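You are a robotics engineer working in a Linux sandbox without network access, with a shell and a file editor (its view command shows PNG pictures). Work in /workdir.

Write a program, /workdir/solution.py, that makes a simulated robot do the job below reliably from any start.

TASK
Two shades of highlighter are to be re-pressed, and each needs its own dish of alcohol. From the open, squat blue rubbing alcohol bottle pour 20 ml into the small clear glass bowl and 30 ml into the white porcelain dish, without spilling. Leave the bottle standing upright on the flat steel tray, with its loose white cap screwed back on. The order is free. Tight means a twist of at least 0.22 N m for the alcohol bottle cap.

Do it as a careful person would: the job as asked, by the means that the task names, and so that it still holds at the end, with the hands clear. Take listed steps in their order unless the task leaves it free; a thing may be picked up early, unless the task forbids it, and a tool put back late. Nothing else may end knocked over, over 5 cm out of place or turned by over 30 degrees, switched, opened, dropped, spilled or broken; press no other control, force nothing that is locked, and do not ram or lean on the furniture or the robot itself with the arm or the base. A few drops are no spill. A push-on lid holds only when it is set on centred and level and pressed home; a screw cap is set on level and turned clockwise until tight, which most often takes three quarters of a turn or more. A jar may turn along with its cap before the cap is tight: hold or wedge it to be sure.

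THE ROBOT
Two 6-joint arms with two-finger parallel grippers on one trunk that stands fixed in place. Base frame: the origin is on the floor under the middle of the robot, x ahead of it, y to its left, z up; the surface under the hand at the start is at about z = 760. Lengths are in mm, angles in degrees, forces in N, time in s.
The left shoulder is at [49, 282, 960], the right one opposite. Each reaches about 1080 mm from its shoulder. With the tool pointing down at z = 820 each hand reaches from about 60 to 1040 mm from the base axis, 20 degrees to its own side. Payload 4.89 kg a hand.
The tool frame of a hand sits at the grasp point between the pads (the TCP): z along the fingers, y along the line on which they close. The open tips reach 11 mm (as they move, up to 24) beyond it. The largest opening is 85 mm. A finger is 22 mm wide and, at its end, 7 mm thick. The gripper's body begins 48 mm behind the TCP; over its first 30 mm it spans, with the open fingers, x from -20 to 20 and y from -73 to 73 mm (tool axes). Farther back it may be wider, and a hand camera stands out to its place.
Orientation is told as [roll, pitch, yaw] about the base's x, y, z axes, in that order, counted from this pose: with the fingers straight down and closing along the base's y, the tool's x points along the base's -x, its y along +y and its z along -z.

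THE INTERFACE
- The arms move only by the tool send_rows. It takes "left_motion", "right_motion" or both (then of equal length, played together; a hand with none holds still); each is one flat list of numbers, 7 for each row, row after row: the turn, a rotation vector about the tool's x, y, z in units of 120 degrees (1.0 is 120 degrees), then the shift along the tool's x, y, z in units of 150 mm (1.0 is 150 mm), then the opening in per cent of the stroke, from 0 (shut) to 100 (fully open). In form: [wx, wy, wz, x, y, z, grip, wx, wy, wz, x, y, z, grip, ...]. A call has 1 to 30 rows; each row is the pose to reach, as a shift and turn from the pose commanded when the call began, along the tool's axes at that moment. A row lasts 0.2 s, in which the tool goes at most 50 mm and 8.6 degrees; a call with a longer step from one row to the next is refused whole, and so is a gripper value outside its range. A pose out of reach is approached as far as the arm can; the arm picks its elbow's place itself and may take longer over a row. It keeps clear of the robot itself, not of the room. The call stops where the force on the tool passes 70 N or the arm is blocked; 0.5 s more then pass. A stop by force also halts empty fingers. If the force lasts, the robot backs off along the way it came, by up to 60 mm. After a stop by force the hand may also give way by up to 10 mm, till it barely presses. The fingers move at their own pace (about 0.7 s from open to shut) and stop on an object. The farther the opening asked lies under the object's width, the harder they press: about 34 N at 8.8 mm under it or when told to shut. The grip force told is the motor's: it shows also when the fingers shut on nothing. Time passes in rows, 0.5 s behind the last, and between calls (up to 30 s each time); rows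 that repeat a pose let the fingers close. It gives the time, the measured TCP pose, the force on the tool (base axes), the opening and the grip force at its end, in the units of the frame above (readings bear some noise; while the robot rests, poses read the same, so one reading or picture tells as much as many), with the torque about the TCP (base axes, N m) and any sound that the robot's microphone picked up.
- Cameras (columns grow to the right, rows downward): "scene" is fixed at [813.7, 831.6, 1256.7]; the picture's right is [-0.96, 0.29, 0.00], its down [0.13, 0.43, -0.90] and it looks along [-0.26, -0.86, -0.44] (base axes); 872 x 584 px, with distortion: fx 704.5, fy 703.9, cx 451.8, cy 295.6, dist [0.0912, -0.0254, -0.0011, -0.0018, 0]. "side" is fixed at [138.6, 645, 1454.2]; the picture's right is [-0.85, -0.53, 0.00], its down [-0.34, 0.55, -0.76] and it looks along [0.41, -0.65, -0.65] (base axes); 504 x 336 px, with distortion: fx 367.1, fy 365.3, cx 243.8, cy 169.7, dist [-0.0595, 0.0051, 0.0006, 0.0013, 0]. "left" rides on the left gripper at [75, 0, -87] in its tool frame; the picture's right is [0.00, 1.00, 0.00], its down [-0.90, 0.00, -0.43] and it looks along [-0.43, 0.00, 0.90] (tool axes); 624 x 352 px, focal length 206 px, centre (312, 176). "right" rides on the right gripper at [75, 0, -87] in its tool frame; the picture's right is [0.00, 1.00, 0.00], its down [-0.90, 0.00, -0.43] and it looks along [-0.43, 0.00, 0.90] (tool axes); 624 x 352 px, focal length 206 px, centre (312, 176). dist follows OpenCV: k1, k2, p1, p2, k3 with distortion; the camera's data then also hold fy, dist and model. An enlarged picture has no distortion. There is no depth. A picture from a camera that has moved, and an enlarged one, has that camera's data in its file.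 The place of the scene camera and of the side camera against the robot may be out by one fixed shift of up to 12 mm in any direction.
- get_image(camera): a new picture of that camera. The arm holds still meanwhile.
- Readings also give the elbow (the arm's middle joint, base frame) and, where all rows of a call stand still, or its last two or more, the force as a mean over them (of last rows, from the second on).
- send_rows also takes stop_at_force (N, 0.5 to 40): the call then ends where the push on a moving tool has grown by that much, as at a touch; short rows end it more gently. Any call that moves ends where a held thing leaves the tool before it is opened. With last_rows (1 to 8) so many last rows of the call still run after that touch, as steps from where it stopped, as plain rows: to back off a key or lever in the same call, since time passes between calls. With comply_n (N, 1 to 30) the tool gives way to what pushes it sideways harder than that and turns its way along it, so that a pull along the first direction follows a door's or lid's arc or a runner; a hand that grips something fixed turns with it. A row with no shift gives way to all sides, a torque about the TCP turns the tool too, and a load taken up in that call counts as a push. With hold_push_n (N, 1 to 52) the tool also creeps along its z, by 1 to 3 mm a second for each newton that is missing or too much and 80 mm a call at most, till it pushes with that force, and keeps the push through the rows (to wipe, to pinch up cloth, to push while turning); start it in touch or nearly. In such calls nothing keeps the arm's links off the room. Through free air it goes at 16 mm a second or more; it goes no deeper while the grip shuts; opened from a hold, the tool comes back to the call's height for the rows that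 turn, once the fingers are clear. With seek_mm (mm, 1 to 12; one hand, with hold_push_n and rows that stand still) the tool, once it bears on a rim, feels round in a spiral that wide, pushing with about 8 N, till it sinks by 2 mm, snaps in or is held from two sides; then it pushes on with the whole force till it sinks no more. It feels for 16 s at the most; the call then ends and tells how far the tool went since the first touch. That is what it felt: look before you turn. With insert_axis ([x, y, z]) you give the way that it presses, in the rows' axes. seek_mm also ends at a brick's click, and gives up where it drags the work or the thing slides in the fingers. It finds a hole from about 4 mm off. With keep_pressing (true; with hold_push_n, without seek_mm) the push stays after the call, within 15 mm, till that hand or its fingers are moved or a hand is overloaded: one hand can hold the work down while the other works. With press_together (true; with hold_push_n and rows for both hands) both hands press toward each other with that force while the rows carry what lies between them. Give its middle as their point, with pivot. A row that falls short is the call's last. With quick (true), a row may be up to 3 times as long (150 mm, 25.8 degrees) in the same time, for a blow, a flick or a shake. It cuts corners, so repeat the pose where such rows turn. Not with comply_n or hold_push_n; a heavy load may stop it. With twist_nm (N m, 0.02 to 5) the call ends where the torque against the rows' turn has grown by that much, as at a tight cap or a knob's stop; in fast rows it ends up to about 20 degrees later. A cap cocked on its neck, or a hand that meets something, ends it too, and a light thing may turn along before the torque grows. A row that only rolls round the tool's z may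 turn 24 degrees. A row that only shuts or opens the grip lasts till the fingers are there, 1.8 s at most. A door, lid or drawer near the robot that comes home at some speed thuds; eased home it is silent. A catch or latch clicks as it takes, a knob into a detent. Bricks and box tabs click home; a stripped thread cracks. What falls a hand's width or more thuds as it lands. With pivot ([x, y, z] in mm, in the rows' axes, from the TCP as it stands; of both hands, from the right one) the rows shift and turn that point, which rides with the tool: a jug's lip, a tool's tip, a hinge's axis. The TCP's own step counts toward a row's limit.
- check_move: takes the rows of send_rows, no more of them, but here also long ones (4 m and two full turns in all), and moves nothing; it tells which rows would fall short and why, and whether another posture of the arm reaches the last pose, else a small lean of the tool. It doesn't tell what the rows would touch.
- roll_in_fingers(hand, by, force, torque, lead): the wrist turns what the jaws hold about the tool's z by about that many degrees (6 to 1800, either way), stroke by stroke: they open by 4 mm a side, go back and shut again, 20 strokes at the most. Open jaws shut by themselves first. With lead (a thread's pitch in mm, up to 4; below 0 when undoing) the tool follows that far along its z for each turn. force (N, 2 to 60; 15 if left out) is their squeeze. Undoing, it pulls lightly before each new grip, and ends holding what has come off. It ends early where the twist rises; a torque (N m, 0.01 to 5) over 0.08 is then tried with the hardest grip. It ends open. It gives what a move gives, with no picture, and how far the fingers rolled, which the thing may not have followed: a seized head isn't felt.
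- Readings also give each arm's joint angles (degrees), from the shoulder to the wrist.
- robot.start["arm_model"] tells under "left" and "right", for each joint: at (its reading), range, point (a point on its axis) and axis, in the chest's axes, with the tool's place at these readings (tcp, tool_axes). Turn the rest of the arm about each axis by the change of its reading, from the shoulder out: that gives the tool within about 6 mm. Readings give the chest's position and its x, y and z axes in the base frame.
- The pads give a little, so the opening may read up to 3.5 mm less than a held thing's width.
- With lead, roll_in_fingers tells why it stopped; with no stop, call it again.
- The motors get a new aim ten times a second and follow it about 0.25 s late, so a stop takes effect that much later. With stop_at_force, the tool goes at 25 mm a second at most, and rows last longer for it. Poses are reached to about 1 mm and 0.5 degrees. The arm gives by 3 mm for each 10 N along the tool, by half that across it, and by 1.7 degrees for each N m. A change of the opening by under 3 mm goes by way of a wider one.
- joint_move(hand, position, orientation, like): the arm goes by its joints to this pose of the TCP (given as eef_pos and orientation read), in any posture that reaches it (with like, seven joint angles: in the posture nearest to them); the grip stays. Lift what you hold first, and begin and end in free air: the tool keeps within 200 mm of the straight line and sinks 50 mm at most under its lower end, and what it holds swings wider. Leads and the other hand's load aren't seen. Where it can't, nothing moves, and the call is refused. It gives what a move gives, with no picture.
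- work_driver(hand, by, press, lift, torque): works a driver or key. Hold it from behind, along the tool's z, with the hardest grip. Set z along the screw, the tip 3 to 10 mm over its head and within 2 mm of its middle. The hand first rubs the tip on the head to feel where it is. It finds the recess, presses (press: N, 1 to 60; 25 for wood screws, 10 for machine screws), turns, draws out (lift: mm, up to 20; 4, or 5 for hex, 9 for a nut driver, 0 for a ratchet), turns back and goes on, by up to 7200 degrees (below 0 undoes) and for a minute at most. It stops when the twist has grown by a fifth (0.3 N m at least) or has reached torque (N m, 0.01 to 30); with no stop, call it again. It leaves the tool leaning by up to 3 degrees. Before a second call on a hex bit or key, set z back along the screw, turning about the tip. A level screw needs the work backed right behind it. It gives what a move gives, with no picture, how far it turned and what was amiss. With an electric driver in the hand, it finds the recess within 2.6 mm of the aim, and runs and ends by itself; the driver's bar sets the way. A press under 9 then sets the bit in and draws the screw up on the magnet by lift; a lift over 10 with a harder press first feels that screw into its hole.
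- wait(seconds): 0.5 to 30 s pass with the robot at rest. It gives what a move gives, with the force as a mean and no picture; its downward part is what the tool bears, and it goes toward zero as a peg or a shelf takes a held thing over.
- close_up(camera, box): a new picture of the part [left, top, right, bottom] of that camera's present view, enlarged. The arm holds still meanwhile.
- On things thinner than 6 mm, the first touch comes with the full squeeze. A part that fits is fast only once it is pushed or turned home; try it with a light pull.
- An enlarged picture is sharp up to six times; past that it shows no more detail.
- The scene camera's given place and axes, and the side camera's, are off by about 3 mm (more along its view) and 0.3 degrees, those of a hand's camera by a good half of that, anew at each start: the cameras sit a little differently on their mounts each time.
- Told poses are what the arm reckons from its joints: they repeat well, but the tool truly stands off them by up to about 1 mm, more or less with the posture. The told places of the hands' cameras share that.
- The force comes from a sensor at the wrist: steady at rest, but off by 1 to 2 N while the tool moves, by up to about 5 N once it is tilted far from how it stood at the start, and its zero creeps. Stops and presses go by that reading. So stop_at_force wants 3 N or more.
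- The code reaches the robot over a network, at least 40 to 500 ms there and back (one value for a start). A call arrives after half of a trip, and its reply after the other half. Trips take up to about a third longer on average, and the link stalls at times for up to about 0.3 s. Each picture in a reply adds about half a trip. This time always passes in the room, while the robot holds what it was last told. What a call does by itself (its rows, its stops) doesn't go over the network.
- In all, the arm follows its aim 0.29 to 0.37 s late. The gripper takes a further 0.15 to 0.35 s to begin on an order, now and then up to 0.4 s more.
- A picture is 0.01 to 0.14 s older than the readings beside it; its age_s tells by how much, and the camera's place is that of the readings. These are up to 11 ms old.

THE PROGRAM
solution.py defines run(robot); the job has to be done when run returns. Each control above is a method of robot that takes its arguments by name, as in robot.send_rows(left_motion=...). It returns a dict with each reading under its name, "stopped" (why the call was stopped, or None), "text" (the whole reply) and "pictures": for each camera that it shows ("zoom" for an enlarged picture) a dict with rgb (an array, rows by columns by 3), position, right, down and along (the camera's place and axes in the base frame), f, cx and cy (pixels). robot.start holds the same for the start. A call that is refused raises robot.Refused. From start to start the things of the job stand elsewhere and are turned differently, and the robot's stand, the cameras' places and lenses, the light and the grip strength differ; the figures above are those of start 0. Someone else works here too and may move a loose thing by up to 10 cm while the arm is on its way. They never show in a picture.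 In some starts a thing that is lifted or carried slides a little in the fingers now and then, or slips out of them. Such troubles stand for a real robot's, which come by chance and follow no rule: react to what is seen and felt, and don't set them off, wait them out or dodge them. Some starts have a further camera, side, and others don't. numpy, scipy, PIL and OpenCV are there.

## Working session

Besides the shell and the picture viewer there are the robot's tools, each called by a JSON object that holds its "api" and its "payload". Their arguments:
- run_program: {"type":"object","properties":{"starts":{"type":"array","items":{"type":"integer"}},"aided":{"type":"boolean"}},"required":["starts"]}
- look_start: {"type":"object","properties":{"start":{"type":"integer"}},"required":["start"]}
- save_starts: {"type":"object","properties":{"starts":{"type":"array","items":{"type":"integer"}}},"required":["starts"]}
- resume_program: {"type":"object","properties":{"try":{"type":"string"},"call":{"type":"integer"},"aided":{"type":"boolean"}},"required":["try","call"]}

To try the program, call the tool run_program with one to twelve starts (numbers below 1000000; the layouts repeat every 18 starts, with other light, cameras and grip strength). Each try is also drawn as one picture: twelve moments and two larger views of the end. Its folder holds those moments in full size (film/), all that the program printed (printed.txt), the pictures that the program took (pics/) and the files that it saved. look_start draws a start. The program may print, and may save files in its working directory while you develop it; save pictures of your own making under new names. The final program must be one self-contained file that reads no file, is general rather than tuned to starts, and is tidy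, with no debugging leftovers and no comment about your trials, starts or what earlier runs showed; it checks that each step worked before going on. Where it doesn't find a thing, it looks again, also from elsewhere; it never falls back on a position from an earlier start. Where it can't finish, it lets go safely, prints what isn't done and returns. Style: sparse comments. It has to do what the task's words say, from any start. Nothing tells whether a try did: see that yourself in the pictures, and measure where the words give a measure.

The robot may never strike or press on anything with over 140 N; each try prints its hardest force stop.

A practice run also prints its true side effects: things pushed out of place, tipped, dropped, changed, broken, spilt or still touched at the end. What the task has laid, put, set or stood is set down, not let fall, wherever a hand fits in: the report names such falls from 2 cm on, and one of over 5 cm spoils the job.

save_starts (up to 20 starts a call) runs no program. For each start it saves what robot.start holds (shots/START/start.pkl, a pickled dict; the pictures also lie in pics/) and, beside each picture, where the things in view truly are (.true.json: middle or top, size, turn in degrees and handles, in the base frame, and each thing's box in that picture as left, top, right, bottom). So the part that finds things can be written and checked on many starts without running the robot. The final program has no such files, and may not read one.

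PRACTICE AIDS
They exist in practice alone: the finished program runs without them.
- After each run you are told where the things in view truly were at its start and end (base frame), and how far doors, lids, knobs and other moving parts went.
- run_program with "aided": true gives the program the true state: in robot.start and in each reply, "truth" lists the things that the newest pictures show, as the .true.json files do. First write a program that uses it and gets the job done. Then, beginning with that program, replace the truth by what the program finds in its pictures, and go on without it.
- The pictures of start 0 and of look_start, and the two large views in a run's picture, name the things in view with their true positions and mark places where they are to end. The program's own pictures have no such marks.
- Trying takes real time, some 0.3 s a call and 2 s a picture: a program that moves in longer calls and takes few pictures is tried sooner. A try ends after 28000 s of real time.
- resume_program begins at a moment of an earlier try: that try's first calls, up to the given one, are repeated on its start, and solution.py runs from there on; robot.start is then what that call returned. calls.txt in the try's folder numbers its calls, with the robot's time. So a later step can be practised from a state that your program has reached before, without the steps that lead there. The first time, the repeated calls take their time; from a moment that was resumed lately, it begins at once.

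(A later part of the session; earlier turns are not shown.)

View /workdir/tmp/a.png

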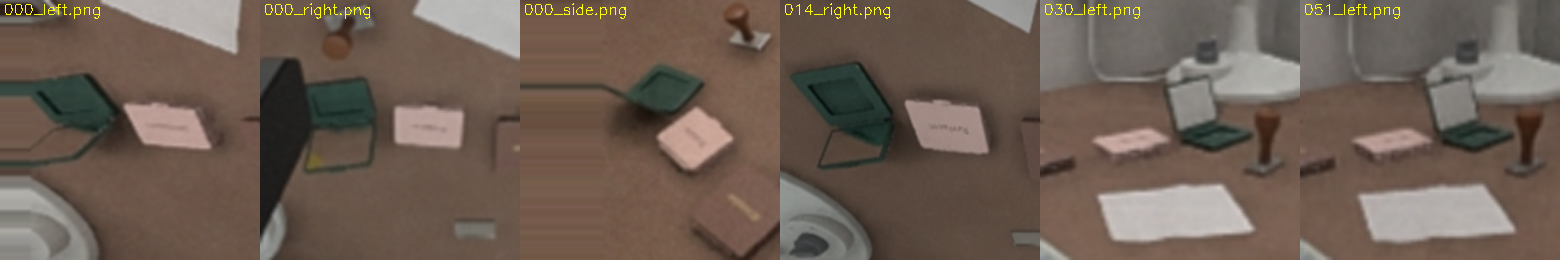

